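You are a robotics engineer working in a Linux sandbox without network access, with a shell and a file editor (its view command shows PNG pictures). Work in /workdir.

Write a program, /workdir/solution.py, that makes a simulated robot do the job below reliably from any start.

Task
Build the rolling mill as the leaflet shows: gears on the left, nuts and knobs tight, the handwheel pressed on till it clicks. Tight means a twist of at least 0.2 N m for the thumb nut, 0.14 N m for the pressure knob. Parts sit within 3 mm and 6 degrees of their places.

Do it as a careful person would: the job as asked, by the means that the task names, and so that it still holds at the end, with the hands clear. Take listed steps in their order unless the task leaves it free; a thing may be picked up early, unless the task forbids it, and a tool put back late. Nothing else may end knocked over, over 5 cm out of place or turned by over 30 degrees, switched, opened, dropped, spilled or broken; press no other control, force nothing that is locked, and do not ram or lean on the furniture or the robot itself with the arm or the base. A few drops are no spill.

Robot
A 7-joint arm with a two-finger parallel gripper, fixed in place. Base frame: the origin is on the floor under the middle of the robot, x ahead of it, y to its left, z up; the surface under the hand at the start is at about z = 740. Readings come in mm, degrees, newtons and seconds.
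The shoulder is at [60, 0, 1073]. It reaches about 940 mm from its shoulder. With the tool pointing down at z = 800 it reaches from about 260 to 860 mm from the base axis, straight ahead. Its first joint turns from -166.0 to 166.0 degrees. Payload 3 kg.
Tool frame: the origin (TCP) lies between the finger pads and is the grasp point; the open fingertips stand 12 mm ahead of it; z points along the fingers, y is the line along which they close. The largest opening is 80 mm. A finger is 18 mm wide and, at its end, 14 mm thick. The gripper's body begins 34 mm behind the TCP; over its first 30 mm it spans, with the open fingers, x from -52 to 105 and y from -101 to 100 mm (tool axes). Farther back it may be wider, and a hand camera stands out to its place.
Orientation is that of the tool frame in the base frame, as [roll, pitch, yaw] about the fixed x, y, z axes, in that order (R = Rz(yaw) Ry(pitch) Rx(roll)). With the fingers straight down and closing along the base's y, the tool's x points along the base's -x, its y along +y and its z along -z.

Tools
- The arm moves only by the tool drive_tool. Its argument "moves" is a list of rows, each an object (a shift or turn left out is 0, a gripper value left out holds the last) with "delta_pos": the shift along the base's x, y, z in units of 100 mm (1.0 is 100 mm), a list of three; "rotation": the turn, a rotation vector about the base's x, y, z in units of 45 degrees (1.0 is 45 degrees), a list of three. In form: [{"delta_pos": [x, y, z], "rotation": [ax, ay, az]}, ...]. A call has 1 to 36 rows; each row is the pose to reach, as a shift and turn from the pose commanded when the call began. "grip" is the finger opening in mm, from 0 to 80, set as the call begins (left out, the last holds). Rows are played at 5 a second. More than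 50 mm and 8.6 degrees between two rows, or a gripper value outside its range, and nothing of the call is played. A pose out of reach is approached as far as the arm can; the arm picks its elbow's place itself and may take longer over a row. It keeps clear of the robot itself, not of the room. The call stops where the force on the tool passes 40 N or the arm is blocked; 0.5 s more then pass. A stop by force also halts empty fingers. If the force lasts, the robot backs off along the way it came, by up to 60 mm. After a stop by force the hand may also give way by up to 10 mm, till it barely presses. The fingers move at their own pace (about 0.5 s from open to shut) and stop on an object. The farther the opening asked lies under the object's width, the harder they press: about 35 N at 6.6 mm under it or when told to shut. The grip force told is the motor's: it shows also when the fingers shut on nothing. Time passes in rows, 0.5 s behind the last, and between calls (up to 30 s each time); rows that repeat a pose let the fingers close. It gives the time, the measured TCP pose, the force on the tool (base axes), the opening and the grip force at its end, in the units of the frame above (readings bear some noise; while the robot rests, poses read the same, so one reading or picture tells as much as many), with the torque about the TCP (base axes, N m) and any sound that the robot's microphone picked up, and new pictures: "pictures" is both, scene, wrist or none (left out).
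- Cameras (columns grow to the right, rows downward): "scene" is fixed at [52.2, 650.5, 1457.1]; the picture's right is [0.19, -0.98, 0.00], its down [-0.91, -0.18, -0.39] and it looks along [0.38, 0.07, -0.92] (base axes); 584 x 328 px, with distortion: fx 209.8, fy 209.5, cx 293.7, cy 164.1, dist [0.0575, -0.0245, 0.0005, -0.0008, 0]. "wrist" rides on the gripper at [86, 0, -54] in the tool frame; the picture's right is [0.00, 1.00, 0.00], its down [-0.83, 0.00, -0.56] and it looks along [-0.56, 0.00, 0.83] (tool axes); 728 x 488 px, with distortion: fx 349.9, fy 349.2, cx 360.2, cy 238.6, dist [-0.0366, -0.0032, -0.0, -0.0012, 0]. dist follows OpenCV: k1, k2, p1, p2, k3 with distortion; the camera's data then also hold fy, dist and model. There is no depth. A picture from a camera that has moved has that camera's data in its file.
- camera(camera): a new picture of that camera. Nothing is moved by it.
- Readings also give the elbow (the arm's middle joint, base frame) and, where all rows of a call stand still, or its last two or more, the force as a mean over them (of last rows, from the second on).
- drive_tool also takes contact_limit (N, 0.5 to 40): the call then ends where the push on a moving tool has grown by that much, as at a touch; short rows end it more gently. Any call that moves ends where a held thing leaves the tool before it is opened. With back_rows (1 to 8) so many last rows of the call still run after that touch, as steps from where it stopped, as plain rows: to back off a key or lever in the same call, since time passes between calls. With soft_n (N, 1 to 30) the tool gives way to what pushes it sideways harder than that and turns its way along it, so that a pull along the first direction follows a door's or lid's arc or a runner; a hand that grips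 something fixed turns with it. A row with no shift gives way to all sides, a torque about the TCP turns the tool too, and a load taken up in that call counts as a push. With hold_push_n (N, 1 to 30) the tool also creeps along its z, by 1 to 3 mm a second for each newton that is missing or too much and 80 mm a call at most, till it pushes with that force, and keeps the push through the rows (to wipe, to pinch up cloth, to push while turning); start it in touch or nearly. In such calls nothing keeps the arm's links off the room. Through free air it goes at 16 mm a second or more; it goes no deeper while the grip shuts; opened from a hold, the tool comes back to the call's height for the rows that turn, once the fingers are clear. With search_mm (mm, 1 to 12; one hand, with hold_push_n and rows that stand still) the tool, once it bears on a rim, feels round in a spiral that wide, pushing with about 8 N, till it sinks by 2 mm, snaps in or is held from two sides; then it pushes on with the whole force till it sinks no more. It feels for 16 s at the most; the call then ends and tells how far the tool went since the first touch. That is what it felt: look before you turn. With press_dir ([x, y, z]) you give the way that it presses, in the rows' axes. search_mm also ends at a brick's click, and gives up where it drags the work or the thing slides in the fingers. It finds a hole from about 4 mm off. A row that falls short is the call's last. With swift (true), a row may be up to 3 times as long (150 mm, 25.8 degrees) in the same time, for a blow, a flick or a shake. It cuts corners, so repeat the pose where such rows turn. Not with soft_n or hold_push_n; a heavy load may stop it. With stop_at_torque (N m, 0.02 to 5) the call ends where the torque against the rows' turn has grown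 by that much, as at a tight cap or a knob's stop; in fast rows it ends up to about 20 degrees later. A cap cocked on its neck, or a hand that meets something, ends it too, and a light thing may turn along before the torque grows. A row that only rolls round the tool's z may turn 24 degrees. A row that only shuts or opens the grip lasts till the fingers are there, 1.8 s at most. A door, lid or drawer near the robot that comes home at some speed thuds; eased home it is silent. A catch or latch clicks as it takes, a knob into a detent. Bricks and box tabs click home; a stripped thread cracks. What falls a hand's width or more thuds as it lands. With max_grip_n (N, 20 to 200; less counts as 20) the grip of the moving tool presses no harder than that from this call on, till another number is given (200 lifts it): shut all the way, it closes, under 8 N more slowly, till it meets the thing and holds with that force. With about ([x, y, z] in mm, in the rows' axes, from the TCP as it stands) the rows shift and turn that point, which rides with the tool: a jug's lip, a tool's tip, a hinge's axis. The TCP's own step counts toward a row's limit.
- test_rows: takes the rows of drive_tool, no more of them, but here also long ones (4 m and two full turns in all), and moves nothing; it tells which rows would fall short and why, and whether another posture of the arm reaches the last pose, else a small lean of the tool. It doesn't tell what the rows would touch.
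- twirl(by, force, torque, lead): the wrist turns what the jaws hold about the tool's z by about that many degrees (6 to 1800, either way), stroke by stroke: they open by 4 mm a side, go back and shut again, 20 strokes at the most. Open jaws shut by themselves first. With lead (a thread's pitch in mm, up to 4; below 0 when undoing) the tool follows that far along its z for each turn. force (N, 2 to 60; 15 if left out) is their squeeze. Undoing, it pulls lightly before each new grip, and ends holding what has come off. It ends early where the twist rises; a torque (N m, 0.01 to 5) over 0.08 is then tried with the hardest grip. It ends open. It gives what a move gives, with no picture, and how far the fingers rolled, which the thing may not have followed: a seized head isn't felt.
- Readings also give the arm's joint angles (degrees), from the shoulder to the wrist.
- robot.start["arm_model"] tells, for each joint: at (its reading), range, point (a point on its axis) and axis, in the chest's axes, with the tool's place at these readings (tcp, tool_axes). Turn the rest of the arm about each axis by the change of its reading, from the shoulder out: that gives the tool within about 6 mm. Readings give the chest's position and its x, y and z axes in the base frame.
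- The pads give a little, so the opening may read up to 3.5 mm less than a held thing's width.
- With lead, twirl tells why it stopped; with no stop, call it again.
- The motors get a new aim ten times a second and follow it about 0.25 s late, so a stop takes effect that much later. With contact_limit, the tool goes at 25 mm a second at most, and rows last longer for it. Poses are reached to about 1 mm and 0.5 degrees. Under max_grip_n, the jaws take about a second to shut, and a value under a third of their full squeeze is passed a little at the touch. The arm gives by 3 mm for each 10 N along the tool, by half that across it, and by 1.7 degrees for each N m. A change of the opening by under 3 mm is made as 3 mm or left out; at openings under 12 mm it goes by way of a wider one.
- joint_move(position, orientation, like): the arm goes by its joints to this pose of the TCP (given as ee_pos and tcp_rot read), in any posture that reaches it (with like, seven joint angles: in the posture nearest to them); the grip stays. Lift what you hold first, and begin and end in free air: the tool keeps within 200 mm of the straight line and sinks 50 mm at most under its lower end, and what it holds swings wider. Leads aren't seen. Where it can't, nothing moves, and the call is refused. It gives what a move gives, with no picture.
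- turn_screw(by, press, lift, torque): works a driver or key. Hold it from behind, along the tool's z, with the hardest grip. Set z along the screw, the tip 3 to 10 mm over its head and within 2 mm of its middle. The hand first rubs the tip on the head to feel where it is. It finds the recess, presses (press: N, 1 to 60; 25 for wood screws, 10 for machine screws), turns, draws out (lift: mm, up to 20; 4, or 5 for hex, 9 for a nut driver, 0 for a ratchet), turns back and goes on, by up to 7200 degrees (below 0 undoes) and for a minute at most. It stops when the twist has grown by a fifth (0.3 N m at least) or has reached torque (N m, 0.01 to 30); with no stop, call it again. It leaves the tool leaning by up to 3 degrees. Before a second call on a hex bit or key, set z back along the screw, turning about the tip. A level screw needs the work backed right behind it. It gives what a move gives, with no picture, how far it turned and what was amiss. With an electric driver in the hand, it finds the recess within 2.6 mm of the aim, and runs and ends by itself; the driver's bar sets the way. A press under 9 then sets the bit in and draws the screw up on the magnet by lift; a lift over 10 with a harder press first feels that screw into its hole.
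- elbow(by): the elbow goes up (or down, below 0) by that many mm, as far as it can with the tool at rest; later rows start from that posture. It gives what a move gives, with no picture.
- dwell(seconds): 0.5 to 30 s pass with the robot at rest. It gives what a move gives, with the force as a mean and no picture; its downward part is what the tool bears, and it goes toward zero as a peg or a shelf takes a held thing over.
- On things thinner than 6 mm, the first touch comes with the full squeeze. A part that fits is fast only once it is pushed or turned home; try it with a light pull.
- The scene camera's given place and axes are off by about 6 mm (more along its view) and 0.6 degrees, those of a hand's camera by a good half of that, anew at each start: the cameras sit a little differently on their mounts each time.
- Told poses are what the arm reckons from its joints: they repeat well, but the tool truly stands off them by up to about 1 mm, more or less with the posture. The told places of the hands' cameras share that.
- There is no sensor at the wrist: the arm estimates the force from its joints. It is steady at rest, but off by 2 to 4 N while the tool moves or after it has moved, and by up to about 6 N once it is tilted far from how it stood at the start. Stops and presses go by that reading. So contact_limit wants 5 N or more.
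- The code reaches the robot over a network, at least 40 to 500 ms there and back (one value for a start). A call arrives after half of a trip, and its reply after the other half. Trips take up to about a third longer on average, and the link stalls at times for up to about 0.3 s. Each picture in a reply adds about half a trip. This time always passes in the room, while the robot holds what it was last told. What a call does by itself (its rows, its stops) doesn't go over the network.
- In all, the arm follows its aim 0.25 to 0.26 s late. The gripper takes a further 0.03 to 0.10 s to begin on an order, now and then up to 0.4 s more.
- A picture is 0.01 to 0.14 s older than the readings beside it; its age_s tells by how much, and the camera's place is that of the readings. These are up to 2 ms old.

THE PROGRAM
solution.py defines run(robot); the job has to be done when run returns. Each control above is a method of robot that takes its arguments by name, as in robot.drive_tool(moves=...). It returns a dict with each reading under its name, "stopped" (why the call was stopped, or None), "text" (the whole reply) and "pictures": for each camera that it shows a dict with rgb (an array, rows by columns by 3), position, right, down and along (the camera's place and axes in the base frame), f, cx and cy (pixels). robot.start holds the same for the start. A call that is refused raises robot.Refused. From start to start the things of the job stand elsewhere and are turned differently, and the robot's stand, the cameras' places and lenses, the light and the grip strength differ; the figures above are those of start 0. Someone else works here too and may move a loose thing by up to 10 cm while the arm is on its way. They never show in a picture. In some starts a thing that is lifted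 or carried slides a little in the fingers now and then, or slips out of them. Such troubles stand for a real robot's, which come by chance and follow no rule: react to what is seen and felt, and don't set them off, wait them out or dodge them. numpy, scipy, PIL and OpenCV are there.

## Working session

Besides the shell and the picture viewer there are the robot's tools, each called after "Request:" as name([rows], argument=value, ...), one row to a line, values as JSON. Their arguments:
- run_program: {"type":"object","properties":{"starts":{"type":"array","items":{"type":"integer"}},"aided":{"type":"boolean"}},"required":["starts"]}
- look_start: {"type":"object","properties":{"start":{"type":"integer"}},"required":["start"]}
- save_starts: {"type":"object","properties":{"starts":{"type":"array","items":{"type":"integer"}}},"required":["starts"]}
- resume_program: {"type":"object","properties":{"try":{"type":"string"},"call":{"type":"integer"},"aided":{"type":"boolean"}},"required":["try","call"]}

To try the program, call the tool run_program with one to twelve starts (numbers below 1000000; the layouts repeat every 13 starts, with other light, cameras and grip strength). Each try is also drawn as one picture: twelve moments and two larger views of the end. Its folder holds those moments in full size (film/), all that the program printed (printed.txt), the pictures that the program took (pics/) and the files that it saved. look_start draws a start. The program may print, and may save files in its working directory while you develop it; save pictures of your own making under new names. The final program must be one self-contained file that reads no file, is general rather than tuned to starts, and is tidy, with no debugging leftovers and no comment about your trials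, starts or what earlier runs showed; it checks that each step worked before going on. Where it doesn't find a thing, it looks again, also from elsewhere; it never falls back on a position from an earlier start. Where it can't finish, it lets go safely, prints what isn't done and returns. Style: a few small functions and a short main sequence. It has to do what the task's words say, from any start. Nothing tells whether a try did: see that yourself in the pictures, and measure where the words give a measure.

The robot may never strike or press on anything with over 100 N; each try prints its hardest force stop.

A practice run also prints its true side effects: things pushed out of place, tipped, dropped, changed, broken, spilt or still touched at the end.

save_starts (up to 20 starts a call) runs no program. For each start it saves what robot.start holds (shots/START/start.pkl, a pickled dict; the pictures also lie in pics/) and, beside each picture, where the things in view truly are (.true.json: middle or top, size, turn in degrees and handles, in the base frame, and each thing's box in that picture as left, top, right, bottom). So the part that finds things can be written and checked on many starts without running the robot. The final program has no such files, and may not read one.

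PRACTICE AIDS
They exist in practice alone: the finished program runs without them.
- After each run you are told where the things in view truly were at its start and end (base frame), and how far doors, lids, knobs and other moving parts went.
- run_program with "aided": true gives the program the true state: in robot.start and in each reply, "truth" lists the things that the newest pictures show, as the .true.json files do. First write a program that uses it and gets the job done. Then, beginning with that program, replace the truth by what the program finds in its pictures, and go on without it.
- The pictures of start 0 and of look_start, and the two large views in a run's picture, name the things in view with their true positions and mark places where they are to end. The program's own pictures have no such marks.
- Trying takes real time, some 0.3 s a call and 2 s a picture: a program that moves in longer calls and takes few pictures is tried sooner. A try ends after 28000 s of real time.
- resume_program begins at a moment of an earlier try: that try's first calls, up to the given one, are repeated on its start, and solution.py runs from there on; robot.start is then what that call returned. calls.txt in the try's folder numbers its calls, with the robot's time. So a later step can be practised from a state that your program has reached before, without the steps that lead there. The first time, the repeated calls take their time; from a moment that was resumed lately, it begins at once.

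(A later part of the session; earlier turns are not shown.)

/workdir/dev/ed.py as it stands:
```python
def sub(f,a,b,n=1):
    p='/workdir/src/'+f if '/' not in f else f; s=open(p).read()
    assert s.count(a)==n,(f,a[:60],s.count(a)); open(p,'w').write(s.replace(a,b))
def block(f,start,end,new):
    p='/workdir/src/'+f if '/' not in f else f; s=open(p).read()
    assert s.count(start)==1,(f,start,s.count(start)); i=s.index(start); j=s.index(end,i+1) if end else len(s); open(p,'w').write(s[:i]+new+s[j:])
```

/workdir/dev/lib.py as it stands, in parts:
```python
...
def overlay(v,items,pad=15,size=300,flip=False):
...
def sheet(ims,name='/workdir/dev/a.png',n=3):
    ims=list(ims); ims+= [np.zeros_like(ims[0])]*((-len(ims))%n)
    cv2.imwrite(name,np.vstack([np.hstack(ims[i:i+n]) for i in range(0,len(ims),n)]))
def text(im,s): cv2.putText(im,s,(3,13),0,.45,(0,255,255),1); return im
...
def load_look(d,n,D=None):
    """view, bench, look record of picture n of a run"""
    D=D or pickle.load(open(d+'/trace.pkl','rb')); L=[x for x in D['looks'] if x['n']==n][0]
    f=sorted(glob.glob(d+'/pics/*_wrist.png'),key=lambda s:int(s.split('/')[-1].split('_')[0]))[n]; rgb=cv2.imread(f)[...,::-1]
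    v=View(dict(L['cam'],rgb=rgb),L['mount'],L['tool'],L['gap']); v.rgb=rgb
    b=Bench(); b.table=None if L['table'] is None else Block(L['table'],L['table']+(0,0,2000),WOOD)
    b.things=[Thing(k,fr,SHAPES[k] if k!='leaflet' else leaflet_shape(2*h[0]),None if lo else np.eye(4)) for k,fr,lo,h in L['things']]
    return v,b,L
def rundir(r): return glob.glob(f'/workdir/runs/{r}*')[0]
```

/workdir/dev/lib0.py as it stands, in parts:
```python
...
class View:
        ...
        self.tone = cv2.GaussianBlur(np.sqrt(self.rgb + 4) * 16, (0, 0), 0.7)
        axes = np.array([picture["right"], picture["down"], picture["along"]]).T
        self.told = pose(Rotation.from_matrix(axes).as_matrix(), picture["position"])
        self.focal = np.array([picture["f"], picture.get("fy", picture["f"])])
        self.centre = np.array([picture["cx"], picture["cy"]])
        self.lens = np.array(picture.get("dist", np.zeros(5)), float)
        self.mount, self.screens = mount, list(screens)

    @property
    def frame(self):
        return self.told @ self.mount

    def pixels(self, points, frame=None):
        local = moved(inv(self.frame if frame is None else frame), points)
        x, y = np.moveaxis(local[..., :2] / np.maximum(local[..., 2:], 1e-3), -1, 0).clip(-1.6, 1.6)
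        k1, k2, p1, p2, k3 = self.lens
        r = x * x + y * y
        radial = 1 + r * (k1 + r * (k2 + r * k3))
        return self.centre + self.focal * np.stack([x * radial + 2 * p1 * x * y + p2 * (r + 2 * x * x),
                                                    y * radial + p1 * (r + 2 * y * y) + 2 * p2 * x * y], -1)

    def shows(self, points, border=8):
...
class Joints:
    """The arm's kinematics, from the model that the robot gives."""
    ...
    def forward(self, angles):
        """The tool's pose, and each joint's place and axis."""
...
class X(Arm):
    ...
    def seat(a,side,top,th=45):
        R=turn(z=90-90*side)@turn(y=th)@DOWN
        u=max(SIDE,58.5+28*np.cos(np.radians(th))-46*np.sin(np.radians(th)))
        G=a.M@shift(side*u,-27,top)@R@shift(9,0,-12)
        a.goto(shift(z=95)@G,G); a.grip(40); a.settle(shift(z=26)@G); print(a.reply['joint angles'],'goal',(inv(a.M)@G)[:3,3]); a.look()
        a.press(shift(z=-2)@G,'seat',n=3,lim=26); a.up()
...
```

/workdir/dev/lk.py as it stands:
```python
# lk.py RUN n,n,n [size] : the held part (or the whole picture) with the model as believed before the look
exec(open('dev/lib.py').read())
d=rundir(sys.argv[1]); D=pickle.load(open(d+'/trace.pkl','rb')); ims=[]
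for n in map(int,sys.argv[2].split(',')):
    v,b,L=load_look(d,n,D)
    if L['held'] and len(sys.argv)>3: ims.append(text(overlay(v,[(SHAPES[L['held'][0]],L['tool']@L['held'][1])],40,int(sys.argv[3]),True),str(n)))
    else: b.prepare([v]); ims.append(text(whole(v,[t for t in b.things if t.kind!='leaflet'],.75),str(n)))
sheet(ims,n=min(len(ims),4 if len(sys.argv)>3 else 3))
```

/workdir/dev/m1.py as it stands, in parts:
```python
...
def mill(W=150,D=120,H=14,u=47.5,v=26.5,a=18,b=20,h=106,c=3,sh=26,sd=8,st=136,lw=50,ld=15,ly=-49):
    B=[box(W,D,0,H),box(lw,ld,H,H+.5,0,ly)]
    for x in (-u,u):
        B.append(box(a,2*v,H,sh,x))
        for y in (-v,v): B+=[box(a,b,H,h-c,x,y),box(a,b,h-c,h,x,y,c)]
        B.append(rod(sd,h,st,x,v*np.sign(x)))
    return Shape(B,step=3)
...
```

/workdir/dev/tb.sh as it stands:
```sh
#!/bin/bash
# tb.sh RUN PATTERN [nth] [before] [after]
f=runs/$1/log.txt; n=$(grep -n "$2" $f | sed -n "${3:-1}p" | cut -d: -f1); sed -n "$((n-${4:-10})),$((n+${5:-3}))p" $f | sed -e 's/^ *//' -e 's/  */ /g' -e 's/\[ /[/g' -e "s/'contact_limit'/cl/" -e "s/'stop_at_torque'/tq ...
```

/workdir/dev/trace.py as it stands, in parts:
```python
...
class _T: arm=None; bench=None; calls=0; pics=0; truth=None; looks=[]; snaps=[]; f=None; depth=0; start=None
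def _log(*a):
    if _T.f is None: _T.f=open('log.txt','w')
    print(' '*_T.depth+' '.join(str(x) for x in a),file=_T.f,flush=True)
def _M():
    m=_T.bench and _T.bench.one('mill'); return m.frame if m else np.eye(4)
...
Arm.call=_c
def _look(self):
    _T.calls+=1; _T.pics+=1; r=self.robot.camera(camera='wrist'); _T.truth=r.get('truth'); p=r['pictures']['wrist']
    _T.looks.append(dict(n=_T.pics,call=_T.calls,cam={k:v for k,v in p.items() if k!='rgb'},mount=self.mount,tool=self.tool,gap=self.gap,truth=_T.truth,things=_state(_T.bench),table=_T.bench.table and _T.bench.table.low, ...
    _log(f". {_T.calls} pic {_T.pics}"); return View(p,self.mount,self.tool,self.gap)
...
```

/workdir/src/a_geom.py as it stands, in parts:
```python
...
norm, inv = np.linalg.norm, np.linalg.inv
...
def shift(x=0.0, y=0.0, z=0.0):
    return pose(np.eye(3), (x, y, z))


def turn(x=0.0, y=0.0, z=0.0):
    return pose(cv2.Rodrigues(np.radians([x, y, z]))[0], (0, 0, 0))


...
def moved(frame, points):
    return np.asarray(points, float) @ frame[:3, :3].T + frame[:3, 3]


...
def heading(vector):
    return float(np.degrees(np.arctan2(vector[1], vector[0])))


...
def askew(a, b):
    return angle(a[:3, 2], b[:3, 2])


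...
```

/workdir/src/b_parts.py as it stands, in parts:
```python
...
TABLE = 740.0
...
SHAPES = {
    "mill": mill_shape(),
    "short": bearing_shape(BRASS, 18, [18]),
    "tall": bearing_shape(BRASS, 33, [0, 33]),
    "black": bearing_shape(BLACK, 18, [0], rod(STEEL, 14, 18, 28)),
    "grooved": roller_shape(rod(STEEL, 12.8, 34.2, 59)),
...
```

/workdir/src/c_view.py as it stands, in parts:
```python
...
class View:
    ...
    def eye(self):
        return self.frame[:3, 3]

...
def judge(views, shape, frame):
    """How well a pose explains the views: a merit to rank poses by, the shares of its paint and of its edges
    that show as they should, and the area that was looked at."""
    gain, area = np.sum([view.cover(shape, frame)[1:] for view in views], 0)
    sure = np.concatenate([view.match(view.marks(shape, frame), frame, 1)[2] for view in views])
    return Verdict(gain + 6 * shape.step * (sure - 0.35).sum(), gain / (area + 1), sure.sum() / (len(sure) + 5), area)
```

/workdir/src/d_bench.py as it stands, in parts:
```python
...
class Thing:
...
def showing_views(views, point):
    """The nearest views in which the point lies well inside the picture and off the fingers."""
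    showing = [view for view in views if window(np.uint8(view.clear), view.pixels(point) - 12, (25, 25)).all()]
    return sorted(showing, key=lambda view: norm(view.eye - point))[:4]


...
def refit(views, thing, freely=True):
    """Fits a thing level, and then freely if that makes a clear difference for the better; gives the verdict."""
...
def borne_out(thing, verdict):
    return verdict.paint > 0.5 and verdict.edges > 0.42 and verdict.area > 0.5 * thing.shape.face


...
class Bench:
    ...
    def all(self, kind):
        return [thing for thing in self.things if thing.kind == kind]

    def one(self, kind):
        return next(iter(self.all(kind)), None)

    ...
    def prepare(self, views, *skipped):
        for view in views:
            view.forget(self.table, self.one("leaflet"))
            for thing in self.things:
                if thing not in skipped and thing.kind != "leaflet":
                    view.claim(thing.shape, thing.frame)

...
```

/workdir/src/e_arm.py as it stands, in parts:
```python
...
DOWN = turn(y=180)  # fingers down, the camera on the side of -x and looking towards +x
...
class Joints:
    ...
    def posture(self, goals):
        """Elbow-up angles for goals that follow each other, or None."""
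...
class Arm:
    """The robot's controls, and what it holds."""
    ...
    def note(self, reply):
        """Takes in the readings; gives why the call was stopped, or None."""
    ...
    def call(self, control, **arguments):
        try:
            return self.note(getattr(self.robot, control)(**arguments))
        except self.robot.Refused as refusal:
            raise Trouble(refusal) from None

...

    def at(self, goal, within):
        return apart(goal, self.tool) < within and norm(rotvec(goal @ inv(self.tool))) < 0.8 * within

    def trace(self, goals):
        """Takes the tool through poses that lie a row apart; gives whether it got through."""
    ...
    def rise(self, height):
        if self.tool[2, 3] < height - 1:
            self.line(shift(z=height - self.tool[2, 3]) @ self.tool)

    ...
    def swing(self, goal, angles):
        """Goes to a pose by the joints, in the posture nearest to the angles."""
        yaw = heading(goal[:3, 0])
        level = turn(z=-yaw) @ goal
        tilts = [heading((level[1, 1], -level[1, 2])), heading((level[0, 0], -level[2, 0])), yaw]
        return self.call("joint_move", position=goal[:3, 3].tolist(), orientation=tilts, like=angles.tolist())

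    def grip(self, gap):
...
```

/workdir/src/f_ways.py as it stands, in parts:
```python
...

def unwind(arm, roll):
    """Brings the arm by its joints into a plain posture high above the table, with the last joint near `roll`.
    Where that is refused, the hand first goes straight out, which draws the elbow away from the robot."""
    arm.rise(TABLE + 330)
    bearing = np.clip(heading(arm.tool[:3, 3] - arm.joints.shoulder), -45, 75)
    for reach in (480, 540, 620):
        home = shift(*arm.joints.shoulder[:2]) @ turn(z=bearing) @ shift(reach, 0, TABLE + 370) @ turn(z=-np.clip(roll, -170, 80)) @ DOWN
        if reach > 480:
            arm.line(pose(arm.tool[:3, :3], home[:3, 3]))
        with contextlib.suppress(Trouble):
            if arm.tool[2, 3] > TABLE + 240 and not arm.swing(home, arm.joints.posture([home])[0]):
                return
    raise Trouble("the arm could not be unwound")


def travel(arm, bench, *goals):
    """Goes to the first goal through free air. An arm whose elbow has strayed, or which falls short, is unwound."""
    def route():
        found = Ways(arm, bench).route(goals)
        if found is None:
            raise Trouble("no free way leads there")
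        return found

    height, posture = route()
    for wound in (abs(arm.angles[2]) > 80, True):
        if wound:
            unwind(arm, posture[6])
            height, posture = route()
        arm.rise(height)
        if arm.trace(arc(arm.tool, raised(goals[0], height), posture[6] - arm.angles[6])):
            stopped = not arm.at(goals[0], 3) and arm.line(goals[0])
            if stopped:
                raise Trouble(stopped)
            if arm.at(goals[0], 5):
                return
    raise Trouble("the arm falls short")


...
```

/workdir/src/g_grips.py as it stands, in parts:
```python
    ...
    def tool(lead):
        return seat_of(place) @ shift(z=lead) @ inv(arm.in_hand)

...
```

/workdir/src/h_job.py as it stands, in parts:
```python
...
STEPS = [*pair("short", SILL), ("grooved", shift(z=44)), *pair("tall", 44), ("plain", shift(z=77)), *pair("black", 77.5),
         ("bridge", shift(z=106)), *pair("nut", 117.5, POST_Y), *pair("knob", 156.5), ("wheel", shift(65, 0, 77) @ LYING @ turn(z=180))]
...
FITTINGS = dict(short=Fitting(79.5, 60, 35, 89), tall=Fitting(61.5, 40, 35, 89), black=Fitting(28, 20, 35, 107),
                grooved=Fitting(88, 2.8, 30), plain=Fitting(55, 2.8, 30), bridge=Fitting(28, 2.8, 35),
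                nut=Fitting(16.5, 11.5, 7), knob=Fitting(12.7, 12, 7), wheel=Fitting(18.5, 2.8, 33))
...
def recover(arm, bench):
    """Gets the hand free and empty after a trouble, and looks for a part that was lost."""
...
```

Request:
resume_program(try="037_start46", call=5)

```text
start 46: the program ran to its end; ended at 18 s after 18 calls; force stops 0; side effects: none; picture: runs/040_start46/film.png
truly, at the start (base frame, mm): short bearing middle [4.0, 583.0, 749.0], turned 66.0 degrees; tall bearing middle [92.0, 638.0, 756.0], turned -35.0 degrees; black bearing middle [356.0, 629.0, 754.0], turned -76.0 degrees; short bearing middle [238.0, 388.0, 749.0], turned -116.0 degrees; tall bearing middle [225.0, 474.0, 756.0], turned 49.0 degrees; black bearing middle [290.0, 249.0, 754.0], turned -127.0 degrees; grooved roller middle [141.0, 731.0, 764.0], turned 29.0 degrees; plain roller middle [210.0, 761.0, 764.0], turned -148.0 degrees; mill bridge middle [434.0, 536.0, 756.0], turned -77.0 degrees; thumb nut middle [84.0, 496.0, 747.0], turned -107.0 degrees; pressure knob middle [355.0, 191.0, 752.0], turned -98.0 degrees; thumb nut middle [114.0, 453.0, 747.0], turned 135.0 degrees; pressure knob middle [469.0, 393.0, 752.0], turned 117.0 degrees; red handwheel middle [320.0, 432.0, 758.0], turned -65.0 degrees
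truly, at the end (base frame, mm): short bearing middle [4.0, 583.0, 749.0], turned 66.0 degrees; tall bearing middle [92.0, 638.0, 756.0], turned -35.0 degrees; black bearing middle [356.0, 629.0, 754.0], turned -76.0 degrees; short bearing middle [238.0, 388.0, 749.0], turned -116.0 degrees; tall bearing middle [225.0, 474.0, 756.0], turned 49.0 degrees; black bearing middle [290.0, 249.0, 754.0], turned -127.0 degrees; grooved roller middle [141.0, 731.0, 764.0], turned 29.0 degrees; plain roller middle [210.0, 761.0, 764.0], turned -148.0 degrees; mill bridge middle [434.0, 536.0, 756.0], turned -77.0 degrees; thumb nut middle [84.0, 496.0, 747.0], turned -107.0 degrees; pressure knob middle [355.0, 191.0, 752.0], turned -98.0 degrees; thumb nut middle [114.0, 453.0, 747.0], turned 135.0 degrees; pressure knob middle [469.0, 393.0, 752.0], turned 117.0 degrees; red handwheel middle [320.0, 432.0, 758.0], turned -65.0 degrees
0 1 would fall short: row 1, 2, 3 (row 1: the arm would meet the robot's body; short by 30.0 mm and 0.0 degrees; another posture of the arm reaches the last pose)
0 -1 every row is in reach
1 1 every row is in reach
1 -1 every row is in reach
2 1 would fall short: row 3 (row 3: the arm would meet the robot's body; short by 5.0 mm and 0.0 degrees; another posture of the arm reaches the last pose)
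2 -1 every row is in reach
3 1 would fall short: row 1, 2, 3 (row 1: the arm would meet the robot's body; short by 0.0 mm and 7.0 degrees; another posture of the arm reaches the last pose)
3 -1 every row is in reach
4 1 would fall short: row 1, 2, 3 (row 1: the arm would meet the robot's body; short by 0.0 mm and 8.0 degrees; another posture of the arm reaches the last pose)
4 -1 every row is in reach
5 1 would fall short: row 1, 2, 3 (row 1: the arm would meet the robot's body; short by 0.0 mm and 8.0 degrees; another posture of the arm reaches the last pose)
5 -1 every row is in reach
time_s: 15.5
ee_pos: [-82.1, 449.2, 1138.5]
tcp_rot: [168.4, -6.8, 165.6]
contact_force: [-0.2, 1.5, 0.1]
torque: [-0.15, -0.16, 0.02]
finger_gap: 80.0
finger_force: 0.1
joint angles: [4.1, -93.6, 52.
the arm could not be unwound
. 1 16s d17  [ -82.1  449.2 1138.5] t13 F [-0.2  1.5  0.1] g 80.0 q4,-94,53,129,79,113,71  
> unwind 
 . 2 16s j0  [ -82.1  449.2 1138.5] t13 F [-0.2  1.5  0.1] g 80.0 q4,-94,53,129,79,113,71  
 . 3 16s d11  [ -82.1  449.3 1138.5] t13 F [-0.2  1.6  0.1] g 80.0 q4,-94,53,129,79,113,70  
 . 4 16s j0  [ -82.1  449.3 1138.5] t13 F [-0.2  1.6  0.1] g 80.0 q4,-94,53,129,79,113,70  
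 . 5 18s d13  [ -55.2  463.1 1136.4] t13 F [0.2 0.1 2.1] g 80.0 q-4,-98,51,128,84,118,66  
 . 6 18s j0  [ -55.2  463.1 1136.4] t13 F [0.2 0.1 2.1] g 80.0 q-4,-98,51,128,84,118,66  
! unwind the arm could not be unwound
```

```bash
cd /workdir; export OMP_NUM_THREADS=1; cat > dev/qs2.py <<'EOF'
exec(open('dev/lib.py').read())
import re
for d in sorted(sum([glob.glob(f'runs/{r}*') for r in sys.argv[1:]],[])):
    J=Joints(pickle.load(open(d+'/trace.pkl','rb'))['start']); Q=np.array([list(map(float,m.split(','))) for m in re.findall(r' q([-0-9,]+)',open(d+'/log.txt').read())]); sw=[];gap=[]
    for q in Q:
        t,p,a=J.forward(q); sw.append(np.degrees(np.arcsin(a[3][2])))
        seg=np.linspace(p[3],p[4],10); gap.append(norm(seg[:,:2]-(-160,180),axis=1).min())
    sw=np.array(sw); i=np.argmax(sw); j=np.argmin(gap)
    print(d[5:],f'swivel {sw.min():.0f}..{sw.max():.0f} first {sw[0]:.0f}',Q[i].astype(int),'mast',int(gap[j]),Q[j].astype(int),f'{sw[j]:.0f}','>30:',int((abs(sw)>30).sum()),len(sw),'unw',open(d+'/log.txt').read().count('> unwind'))
EOF
python3 dev/qs2.py 032 037
```

```text
032_start40 swivel -24..28 first -12 [  70   67   31   45  -30   71 -171] mast 151 [ 50 -18  43 124  13  70  87] -12 >30: 0 852 unw 0
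032_start41 swivel -28..44 first -7 [ -6  66  49 114  51  58  33] mast 170 [112  33 -24 105  20  48  34] -13 >30: 237 753 unw 0
032_start42 swivel -27..46 first -1 [ -4  71  50 103  46  60  39] mast 131 [119  46 -18 104 -77  30 -47] -13 >30: 80 891 unw 0
032_start43 swivel -21..54 first -11 [  18   62   67   90  -60   70 -173] mast 116 [ 60 -15  45 121  11  70 100] -11 >30: 216 722 unw 0
032_start44 swivel -55..37 first 2 [  20   44   60  114  -49   52 -174] mast 106 [135  57 -71 108  61  65  76] -52 >30: 155 809 unw 0
032_start45 swivel -22..44 first -14 [  0  66  50 114  56  54  30] mast 132 [ 65 -27  33 133  16  71  90] -14 >30: 34 864 unw 0
032_start46 swivel -56..-56 first -56 [ 15 -80  57 129  70 100 -31] mast 22 [ 15 -80  57 129  70 100 -31] -56 >30: 2 2 unw 0
032_start47 swivel -21..51 first -0 [ -74   63   61  100  -15   60 -104] mast 228 [  -7  -32  -22  172  -46    7 -147] 11 >30: 245 817 unw 0
032_start48 swivel -55..84 first -1 [ 151  -84  -92  107  -84   87 -174] mast 135 [132  43 -79 139  61  52   6] -42 >30: 687 809 unw 0
032_start49 swivel -45..89 first -0 [164 -90 -89  91 -89  92  21] mast 224 [110  30 -62 122  39  54  23] -26 >30: 153 290 unw 0
032_start50 swivel -27..55 first -0 [-45  74  59 123  61  38  22] mast 180 [  -8  -30   31  161   30   29 -201] -15 >30: 76 828 unw 0
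032_start51 swivel -3..8 first 4 [   5   27   18   96   -8   72 -175] mast 165 [-30 -37  -6 144  -4  72 -33] 4 >30: 0 18 unw 0
037_start46 swivel -56..-52 first -56 [  3 -96  52 129  81 114 -50] mast 22 [ 15 -80  57 129  70 100 -31] -56 >30: 16 16 unw 8
037_start49 swivel -40..29 first -0 [  91  -40  -50  143  -34   68 -110] mast 228 [109  29 -61 122  38  54  24] -25 >30: 47 590 unw 1
037_start51 swivel -37..19 first 4 [  13  -32  -37  161  -36   30 -155] mast 165 [-30 -37  -6 144  -4  72 -33] 4 >30: 5 172 unw 1
037_start52 swivel -30..35 first -4 [ -95   55  136  165  -63   38 -138] mast 112 [ 89 -10  24 120   4  69 111] -4 >30: 2 356 unw 1
037_start53 swivel -24..40 first -1 [  32   58   49   73  -45   65 -160] mast 198 [102  38 -12  94  12  50  39] -7 >30: 2 352 unw 0
037_start54 swivel -26..46 first -0 [  54   69   50   54  -50   73 -120] mast 176 [ 98  32  13  86 -41  77 -62] 7 >30: 11 481 unw 1
037_start55 swivel -24..47 first -1 [  64   70   51   52  -50   73 -164] mast 203 [ 91  39  20  75 -46  82 -63] 12 >30: 6 225 unw 1
037_start56 swivel -22..35 first -0 [  31   48   51   80  -36   68 -203] mast 224 [ 87  39  17  75 -44  82 -63] 11 >30: 4 252 unw 0
037_start57 swivel -25..35 first -0 [-102   55  136  166  -64   37 -137] mast 172 [111  20 -14 125  11  38  39] -5 >30: 7 314 unw 1
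037_start58 swivel -28..22 first -0 [  79   63   25   52  -24   67 -172] mast 127 [132  35 -56 101  36  63  75] -28 >30: 0 416 unw 0
037_start60 swivel -18..40 first -1 [ -14   48   60  108  -54   70 -186] mast 226 [  -8  -32  -21  172  -43    6 -150] 11 >30: 10 538 unw 0
037_start61 swivel -29..18 first -0 [  18  -38  -30  174  -57   11 -141] mast 234 [114  17 -61 142  29  34  26] -15 >30: 0 271 unw 0
```

```bash
cd /workdir; export OMP_NUM_THREADS=1; python3 - <<'EOF'
exec(open('/workdir/dev/ed.py').read())
block('f_ways.py','def unwind(arm, roll):','def travel(','''def unwind(arm, roll):
    """Brings the arm by its joints into a plain posture high above the table, with the last joint near `roll`, if it can."""
    arm.rise(TABLE + 330)
    bearing = np.clip(heading(arm.tool[:3, 3] - arm.joints.shoulder), -45, 75)
    for reach, more in ((480, 0), (540, -30)) if arm.tool[2, 3] > TABLE + 240 else ():
        home = shift(*arm.joints.shoulder[:2], TABLE + 370) @ turn(z=bearing + more) @ shift(reach) @ turn(z=-np.clip(roll, -170, 80)) @ DOWN
        if not arm.swing(home, arm.joints.posture([home])[0]):
            return


''')
sub('f_ways.py','for wound in (abs(arm.angles[2]) > 80, True):','for wound in (arm.strayed, True):')
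sub('e_arm.py','''        return self.call("joint_move", position=goal[:3, 3].tolist(), orientation=tilts, like=angles.tolist())
''','''        try:
            return self.note(self.robot.joint_move(position=goal[:3, 3].tolist(), orientation=tilts, like=angles.tolist()))
        except self.robot.Refused as refusal:
            return str(refusal)
''')
sub('e_arm.py','''"""Goes to a pose by the joints, in the posture nearest to the angles."""''','''"""Goes to a pose by the joints, in the posture nearest to the angles; gives why it did not get there, or None."""''')
sub('e_arm.py','''    def at(self, goal, within):''','''    @property
    def strayed(self):
        """Whether the elbow has swung far aside, which matters more when it leans back towards the robot."""
        return abs(self.angles[2]) > (45 if self.angles[1] < -25 else 80)

    def at(self, goal, within):''')
sub('/workdir/dev/trace.py','''def _look(self):''','''_swing=Arm.swing
def _s(self,*a):
    _T.calls+=1; r=_swing(self,*a); _log(f". {_T.calls} {self.reply['time_s']:.0f}s j",(inv(_M())@self.tool)[:3,3],"q"+",".join(f"{a:.0f}" for a in self.angles),r or ''); return r
Arm.swing=_s
def _look(self):''')
EOF
grep -n 'fallen' src/*; for r in 51 56 61 52 53 54; do echo == $r; grep -v '^ *\. ' runs/037_start$r/log.txt | grep -A14 DROP | tail -15 | cut -c1-140; done
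```

```text
src/d_bench.py:149:        self.table, self.things, self.fallen = None, [], False
src/d_bench.py:180:        if mill and self.fallen:
src/g_grips.py:240:    and one that has fallen into its guides is left there."""
src/h_job.py:163:        bench.fallen = True
== 51
   DROP at [ -1.2  -0.5 151.8]
  ! enter the grooved roller slipped out of the fingers
 ! insert the grooved roller slipped out of the fingers
! mount the grooved roller slipped out of the fingers
> recover 
 > update 
 < update missing ['grooved'] cpu21.2
< recover  cpu22.8
> mount grooved again
 > locate grooved
  > survey 
  < survey missing ['grooved'] cpu25.5
  > update 
  < update missing ['grooved'] cpu23.0
  > survey 
== 56
   DROP at [ -0.1   1.  156.9]
  ! enter the plain roller slipped out of the fingers
 ! insert the plain roller slipped out of the fingers
! mount the plain roller slipped out of the fingers
> recover 
 > update 
 < update missing ['plain'] cpu19.8
< recover  cpu21.6
> mount plain again
 > locate plain
  > survey 
  < survey missing ['plain'] cpu25.7
  > update 
  < update missing ['plain'] cpu26.7
  > survey 
== 61
   DROP at [ -0.4  -0.  156. ]
  ! enter the plain roller slipped out of the fingers
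 ! insert the plain roller slipped out of the fingers
! mount the plain roller slipped out of the fingers
> recover 
 > update 
 < update missing ['plain'] cpu22.6
< recover  cpu24.2
> mount plain again
 > locate plain
  > survey 
  < survey missing ['plain'] cpu23.4
  > update 
  < update missing ['plain'] cpu28.5
  > survey 
== 52
   DROP at [-47.    0.8 135.4]
  ! enter the black bearing slipped out of the fingers
 ! insert the black bearing slipped out of the fingers
! mount the black bearing slipped out of the fingers
> recover 
 > update 
 < update missing ['black'] cpu19.6
< recover  cpu21.1
> mount black again
 > locate black
  > survey 
  < survey missing [] cpu2.9
  > review black[-48.3  12.4  92.6] r1 err[ -1.9  14.8 -10.4] tilt 90/47
  < review None cpu2.3
  > update 
== 53
   DROP at [-47.2  -0.1 134.7]
  ! enter the black bearing slipped out of the fingers
 ! insert the black bearing slipped out of the fingers
! mount the black bearing slipped out of the fingers
> recover 
 > update 
 < update missing ['black'] cpu17.8
< recover  cpu19.6
> mount black again
 > locate black
  > survey 
  < survey missing [] cpu13.1
  > review black[-46.   -2.2 108.9] r0 err[0.1 0.9 5.9] tilt 5/47
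  < review None cpu2.4
  > update 
== 54
   DROP at [-47.7 -26.6 164.4]
  ! enter the thumb nut slipped out of the fingers
 ! insert the thumb nut slipped out of the fingers
! mount the thumb nut slipped out of the fingers
> recover 
 > update 
 < update missing ['nut'] cpu7.9
< recover  cpu10.0
> mount nut again
 > locate nut
  > survey 
  < survey missing ['nut'] cpu6.6
  > update 
  < update missing ['nut'] cpu11.6
  > survey 
```

```bash
cd /workdir; export OMP_NUM_THREADS=1; cat > dev/lost.py <<'EOF'
# lost.py RUN... : the pictures of the recover after the last (or nth) drop
exec(open('dev/lib.py').read())
import re
def lostpics(run,nth=-1):
    d=rundir(run); s=open(d+'/log.txt').read(); parts=s.split('slipped out of the fingers\n> recover')[1:]; p=parts[nth].split('< recover')[0]
    return d,[int(x) for x in re.findall(r'pic (\d+)',p)]
if __name__=='__main__':
    ims=[]
    for r in sys.argv[1:]:
        r,*n=r.split(':'); d,ns=lostpics(r,int(n[0]) if n else -1); D=pickle.load(open(d+'/trace.pkl','rb')); print(r,ns)
        for n in ns[:4]:
            v,b,L=load_look(d,n,D); m=b.one('mill')
            ims.append(text(overlay(v,[(m.shape,m.frame)],10,330),f'{r} {n}'))
    sheet(ims,n=4)
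EOF
python3 dev/lost.py 037_start51 037_start56 037_start52 037_start53 037_start54
```

```text
037_start51 [40, 41, 42, 43]
037_start56 [43, 44, 45, 46]
037_start52 [54, 55, 56, 57]
037_start53 [54, 55, 56, 57]
037_start54 [63, 64, 65, 66]
```

View /workdir/dev/a.png

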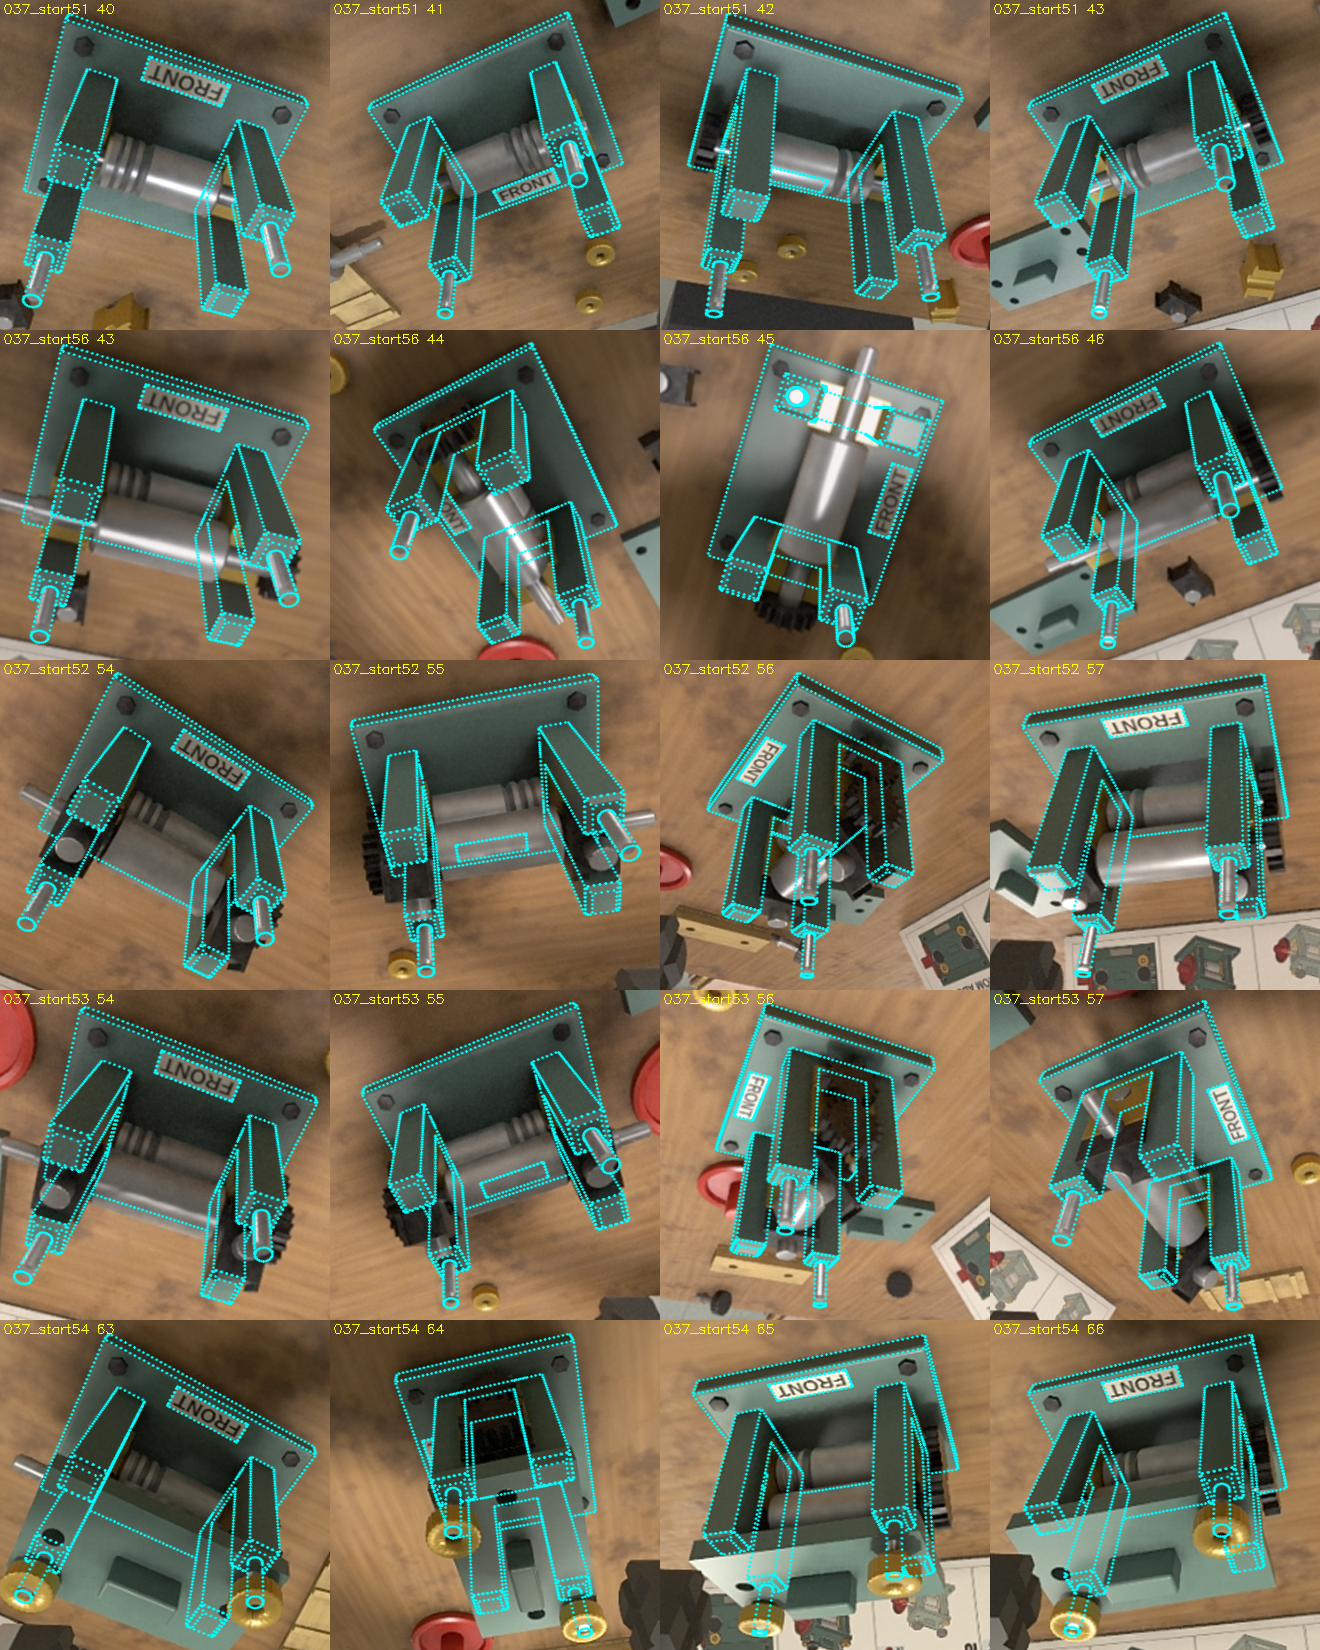

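```bash
cd /workdir; export OMP_NUM_THREADS=1; cat dev/slips.py; ls runs | cut -d_ -f1 | sort | uniq -c | awk '$1>2{printf $2" "}'; python3 dev/slips.py 01 02 030 031 032 | cut -c1-200 | tail -50
```

```text
import re,glob,sys
for f in sorted(sum([glob.glob(f'runs/{r}*/log.txt') for r in sys.argv[1:]],[])):
    L=open(f).read().split('\n'); last=-9
    for i,l in enumerate(L):
        if 'slipped' in l and l.strip().startswith('!'):
            if i-last>3:
                calls=[x for x in L[:i] if re.match(r' *\. \d+ \d+s',x)][-2:]
                pos=[re.sub(r' +',' ',re.search(r'\[[^\]]*\] t\d+',c)[0]) for c in calls]
                nxt=next((x.strip() for x in L[i:] if re.match(r' *[<!] locate',x)),'')
                print(f[5:16],l.split()[1],l.split('the ')[1].split(' slipped')[0],*pos,'thud' in calls[-1],'=>',re.sub(r' +',' ',nxt)[9:80])
            last=i
024 025 027 031 032 037 026_start28 insert thumb nut [ -98. -151.7 170.3] t0 [-19.1 -36.2 170.6] t0 True => nut[-42.3 -96.8 7.5] r2 cpu3.8
026_start28 set_down thumb nut [-320. -180. 44.4] t0 [-260.4 -99.9 34.5] t0 False => nut[-262.8 -102.8 7.5] r2 err[-0.1 0.9 0.5] tilt 180/180 cpu0.9
026_start28 take thumb nut [-180.4 -159.7 15.2] t0 [-179.5 -160. 45.5] t0 False => 
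027_start28 take tall bearing [ 200.6 -204.8 26.1] t0 [ 200.9 -205.2 55.6] t0 False => tall[ 204.4 -205.8 16.5] r0 err[-0.4 0.7 0.5] tilt 0/0 cpu1.7
031_start32 take tall bearing [-67.1 158.3 32.3] t1 [-67.1 157.9 59.9] t0 False => tall[-67. 158.6 16.5] r0 err[-1.2 -0.6 0.5] tilt 0/0 cpu2.3
031_start33 enter thumb nut [ -76.8 -169.7 170.8] t0 [-57.9 -59.8 169.8] t0 True => nut[-61.7 -75.6 7.1] r0 err[-0.1 1.1 0.1] tilt 0/0 cpu1.7
031_start33 enter handwheel [113.5 0.2 76.9] t90 [107.5 0.9 77.3] t90 False => no handwheel was found
031_start39 enter tall bearing [-147.2 -75.9 55.6] t0 [-146.4 -75.6 200.2] t0 True => tall[-149.2 -71.7 16.5] r0 err[-0.4 0.2 0.5] tilt 0/0 cpu1.6
031_start39 enter black bearing [-286.9 -135.6 44.2] t0 [-286.4 -135.7 168.5] t0 True => black[-288.2 -135.1 14. ] r0 err[-0.6 0.2 0. ] tilt 0/0 cpu1.7
032_start42 enter thumb nut [-140.9 -160.2 170.1] t0 [-115.7 -124.1 169.8] t0 True => nut[-131.8 -143.7 7.1] r0 err[-0.9 -0.2 0.1] tilt 0/0 cpu1.7
032_start42 enter thumb nut [-131.8 -143.2 43.9] t0 [-131.6 -143.3 154. ] t0 True => nut[ -46. -217. 7.1] r0 err[-0. 0.1 0.1] tilt 0/0 cpu1.7
```

```bash
cd /workdir; export OMP_NUM_THREADS=1; grep -v '^ *\. ' runs/037_start57/log.txt | grep -A32 'DROP' | tail -34 | cut -c1-140; dev/tb.sh 037_start57 'fingers met' 1 9 1; dev/tb.sh 037_start57 'fingers met' 3 9 1
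```

```text
   DROP at [-92.   56.  170.3]
  ! enter the plain roller slipped out of the fingers
 ! insert the plain roller slipped out of the fingers
! mount the plain roller slipped out of the fingers
> recover 
 > update 
 < update missing [] cpu3.8
< recover  cpu5.2
> mount plain again
 > locate plain
  > review plain[-133.4  184.3   15. ] r0 err[ 0.5 -0.1 -1. ] tilt 1/90
  < review plain[-133.4  184.6   15. ] r0 err[ 0.4  0.2 -1. ] tilt 1/90 cpu2.1
  > update 
  < update missing [] cpu0.1
 < locate plain[-133.4  184.6   15. ] r0 err[ 0.4  0.2 -1. ] tilt 1/90 cpu3.1
 > plan_move 
 < plan_move to [-205.7  -80.    17.8]  cpu5.6
 > take w31.8 open 51.8 skew 24 cost 50
 ! take the fingers met something on their way to the plain roller
! mount the fingers met something on their way to the plain roller
> recover 
< recover  cpu0.0
> mount plain again
 > locate plain
  > review plain[-133.3  184.5   15. ] r0 err[ 1.3 -4.8 -1. ] tilt 11/90
  < review plain[-134.4  189.7   15. ] r0 err[ 0.1  0.4 -1. ] tilt 11/90 cpu2.0
  > update 
  < update missing [] cpu0.1
 < locate plain[-134.4  189.7   15. ] r0 err[ 0.1  0.4 -1. ] tilt 11/90 cpu2.8
 > plan_move 
 ! plan_move the plain roller lies where the hand cannot take it
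! mount the plain roller lies where the hand cannot take it
> recover 
> take w31.8 open 51.8 skew 24 cost 50
. 302 674s d3 {'grip': 51.8} [-140.4 161.3 136.2] t26 F [-1.6 -1.3 1.3] g 52.0 q63,55,21,71,-51,48,-103 
. 303 676s d7 [-135.1 182.6 68. ] t21 F [-0.5 0. -0.4] g 52.0 q67,68,17,54,-42,53,-73 
. 304 pic 54
. 305 678s d2 [-134.9 183. 57.8] t21 F [-2.1 -0.4 0.3] g 52.0 q68,70,17,53,-42,52,-72 
. 306 680s d10 {cl: 9.0} [-135.3 183.2 38. ] t21 F [-2. -0.1 0.1] g 52.0 q68,72,16,52,-42,50,-72 row 8: touch; the commanded pose now lies on the row's line, as far along as t
. 307 682s d5 {cl: 9.2} [-135.2 183.8 36.3] t21 F [-2.6 -1.2 0.7] g 51.9 q68,72,16,51,-42,51,-72 row 4: touch; the commanded pose now lies on the row's line, as far along as t
. 308 683s d5 {cl: 8.6} [-134.7 183.4 34.9] t21 F [-0.9 -1.7 1.9] g 51.9 q68,72,16,51,-42,51,-72 row 4: touch; the commanded pose now lies on the row's line, as far along as t
. 309 685s d5 {cl: 7.4} [-134.9 184.1 34. ] t22 F [-1.6 -2.3 3.2] g 51.9 q68,72,16,51,-42,50,-71 row 4: touch; the commanded pose now lies on the row's line, as far along as t
! take the fingers met something on their way to the plain roller
! mount the fingers met something on their way to the plain roller
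> update 
< update missing []
< locate plain[-134.3 189.8 16.5] r0 err[0.2 0.5 0.5] tilt 3/90
> take w31.8 open 43.8 skew 0 cost 18
. 326 733s d3 {'grip': 43.8} [-134.1 165.5 137.8] t26 F [-1.8 -0.3 1.3] g 44.0 q45,58,38,79,-54,32,-151 
. 327 737s d16 [-139.6 184.7 70.6] t21 F [-1.7 0.3 0.2] g 44.0 q62,64,18,65,-37,36,-52 
. 328 pic 61
. 329 739s d2 [-139.3 185.2 61.2] t21 F [-1. -0.6 0.3] g 44.0 q63,65,18,64,-37,36,-52 
. 330 741s d10 {cl: 9.0} [-139.1 186. 30.4] t22 F [-1.5 -3. 6.9] g 44.0 q64,69,17,61,-38,34,-51 
! take the fingers met something on their way to the plain roller
! mount the fingers met something on their way to the plain roller
```

```bash
cd /workdir; export OMP_NUM_THREADS=1; python3 dev/lk.py 037_start57 53,54,61
```

```text
(no output)
```

View /workdir/dev/a.png

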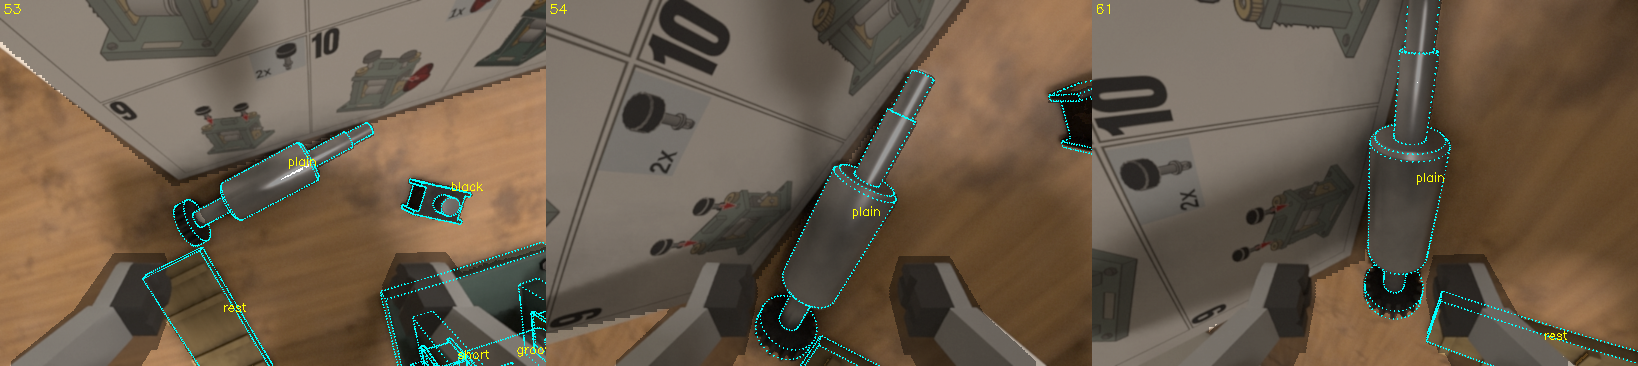

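```bash
cd /workdir; export OMP_NUM_THREADS=1; cat > dev/h1.py <<'EOF'
__name__='x'
exec(open('dev/lost.py').read())
import io,contextlib
for d in sorted(glob.glob('runs/'+sys.argv[1]+'*')):
    s=open(d+'/log.txt').read(); D=pickle.load(open(d+'/trace.pkl','rb')); pos=0
    for m in re.finditer(r'slipped out of the fingers\n> recover(.*?)< recover',s,re.S):
        step=int(re.findall(r'STEP (\d+)',s[:m.start()])[-1]); kind,seat=STEPS[step]; ns=[int(x) for x in re.findall(r'pic (\d+)',m[1])]
        if not ns: continue
        vs=[load_look(d,n,D) for n in ns]; b=vs[0][1]; views=[v[0] for v in vs]; mill=b.one('mill'); b.prepare(views)
        tr={tuple(t['centre']):t for v in vs for t in v[2]['truth'] if KINDS[t['name']]==kind}
        tr=[t for t in tr.values() if not any(norm(x.middle-t['centre'])<5 for x in b.all(kind))]
        t0=time.time(); S=SHAPES[kind]
        rivals=[Thing(kind,mill.frame@seat@shift(*S.middle)@shift(z=z)@turn(x=p)@shift(*-S.middle),S) for z in np.arange(0,FITTINGS[kind].entry+6,4) for p in ((0,-25,25,-50,50) if kind in('short','tall','black') else (0,))]
        sv=showing_views(views,rivals[0].middle)
        if not sv: print(d[-2:],kind,'no views'); continue
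        rivals.sort(key=lambda t:-judge(sv,S,t.frame).merit)
        vd,th=max(((refit(sv,t),t) for t in rivals[:4]),key=lambda e:e[0].merit)
        print(d[-2:],kind,'true',[(moved(inv(mill.frame),t['centre']).round().tolist(),t['tilt']) for t in tr],'best',moved(inv(mill.frame),th.middle).round(),f't{askew(th.frame,np.eye(4)):.0f} m{vd.merit:.0f} p{vd.paint:.2f} e{vd.edges:.2f} a{vd.area/S.face:.1f}',borne_out(th,vd),len(sv),f'{time.time()-t0:.1f}s')
EOF
python3 -u dev/h1.py 037
```

```text
49 nut true [([48.0, 27.0, 133.0], 0)] best [ 47.  26. 132.] t1 m2709 p0.86 e0.71 a3.8 True 4 0.6s
51 short true [([49.0, 2.0, 110.0], 15)] best [ 48.   1. 109.] t14 m8880 p0.91 e0.85 a9.4 True 4 2.1s
51 grooved true [([-6.0, 1.0, 44.0], 90)] best [-7. -0. 42.] t13 m12695 p0.96 e0.73 a6.8 True 4 1.5s
52 black true [([-46.0, -2.0, 103.0], 47)] best [-48.  -3. 102.] t47 m4993 p0.86 e0.72 a2.7 True 4 1.7s
53 black true [([-46.0, -3.0, 103.0], 47)] best [-48.  -3. 102.] t47 m4388 p0.74 e0.69 a2.6 True 4 1.8s
54 nut true [([-48.0, -27.0, 133.0], 0)] best [-47. -27. 132.] t0 m3093 p0.89 e0.75 a4.1 True 4 0.6s
55 short true [([119.0, -121.0, 12.0], 90)] best [44. -0. 34.] t0 m-345 p-0.04 e0.30 a0.2 False 4 1.9s
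55 grooved true [([-104.0, 4.0, 32.0], 75)] best [-5. -1. 45.] t0 m565 p0.36 e0.33 a1.6 False 4 1.5s
56 plain true [([5.0, 1.0, 77.0], 90)] best [ 6.  0. 76.] t7 m11217 p0.84 e0.70 a4.8 True 4 2.0s
57 plain true [([-134.0, 184.0, 16.0], 90)] best [ 7.  0. 74.] t0 m-3233 p-0.67 e0.27 a2.4 False 4 1.7s
58 short true [([10.0, 191.0, 9.0], 0)] best [47.  0. 36.] t25 m-507 p0.00 e0.27 a0.0 False 4 1.9s
58 short true [([35.0, -141.0, 9.0], 180)] best [45.  1. 36.] t0 m-265 p-0.31 e0.32 a0.4 False 4 1.8s
58 short true [([-112.0, -35.0, 9.0], 180)] best [-47.   1.  39.] t0 m-91 p-0.44 e0.36 a0.8 False 4 1.8s
60 tall true [([-80.0, 105.0, 16.0], 0)] best [47.  1. 58.] t0 m-892 p-0.46 e0.28 a1.2 False 4 1.9s
60 nut true [([46.0, 27.0, 133.0], 0)] best [ 48.  27. 132.] t0 m2432 p0.87 e0.63 a3.3 True 4 0.6s
61 plain true [([7.0, 1.0, 77.0], 90)] best [ 6.  1. 76.] t0 m11615 p0.91 e0.72 a4.7 True 4 1.7s
```

```bash
cd /workdir; export OMP_NUM_THREADS=1; sed -i 's/overlay(v,\[(m.shape,m.frame)\],10,330)/overlay(v,[(m.shape,m.frame)],int(os.environ.get("PAD",10)),380)/' dev/lost.py; PAD=90 python3 dev/lost.py 037_start55 031_start33; dev/tb.sh 031_start33 'handwheel slipped' 1 16 2
```

```text
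037_start55 [46, 47, 48, 49]
. 1005 2100s d10 {cl: 9.0} [136.1 -49. 27. ] t0 F [-1.4 0.1 0.3] g 44.0 q31,31,23,133,-34,21,-22 
. 1006 2101s d3 {'grip': 0.0} [136.2 -49. 27. ] t0 F [-1.3 0. 0.2] g 23.2 q31,31,23,133,-34,21,-22 
. 1007 2103s d5 [136.7 -49.5 57.5] t0 F [0.3 -0.2 -1.8] g 23.2 q28,26,27,134,-30,24,-25 
< take tcp in part [-0.4 0. 27. ] pivot 0.3 err[1.5 -0.1 30.3] tilt 0/0
> insert 
> enter 
. 1008 2105s d5 [136.2 -49.8 169.4] t0 F [-1.2 -0.1 -1.4] g 23.2 q18,10,41,136,-10,37,-39 
. 1009 2110s d21 [129.4 -8.9 170.1] t72 F [-3. 2.6 -2. ] g 23.2 q-0,33,43,124,60,62,9 
. 1010 2112s d6 [126. -0.6 169.9] t90 F [-1.3 1.5 -0.9] g 23.2 q-1,43,41,118,65,73,33 
. 1011 2114s d5 [125.9 0.2 76.6] t90 F [-2.5 3.5 -1.6] g 23.2 q4,56,35,111,61,71,28 
. 1012 pic 114
> check_hold 
< check_hold tcp in part [-0.4 0. 27. ] pivot 0.3 err[-0.6 0.2 0. ] tilt 90/90 p0.96 e0.29 mill refit [-0.5 0.2] -0.6
. 1013 2116s d3 [114. -0.3 76.3] t90 F [-2.8 1.2 -1.8] g 23.2 q4,56,36,112,62,70,28 
. 1014 2117s d2 [113.5 0.2 76.9] t90 F [-1.4 2.7 -2.3] g 23.2 q5,56,36,111,61,70,28 
. 1015 2119s d6 {cl: 9.0} [107.5 0.9 77.3] t90 F [-1.2 1.1 -1.1] g 0.0 q5,56,36,112,62,69,28 row 5: the held thing left the tool
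! enter the handwheel slipped out of the fingers
! insert the handwheel slipped out of the fingers
> recover Traceback (most recent call last):
  File "/workdir/dev/lost.py", line 10, in <module>
    r,*n=r.split(':'); d,ns=lostpics(r,int(n[0]) if n else -1); D=pickle.load(open(d+'/trace.pkl','rb')); print(r,ns)
                            ~~~~~~~~^^^^^^^^^^^^^^^^^^^^^^^^^^
  File "/workdir/dev/lost.py", line 5, in lostpics
    d=rundir(run); s=open(d+'/log.txt').read(); parts=s.split('slipped out of the fingers\n> recover')[1:]; p=parts[nth].split('< recover')[0]
                                                                                                              ~~~~~^^^^^
IndexError: list index out of range
```

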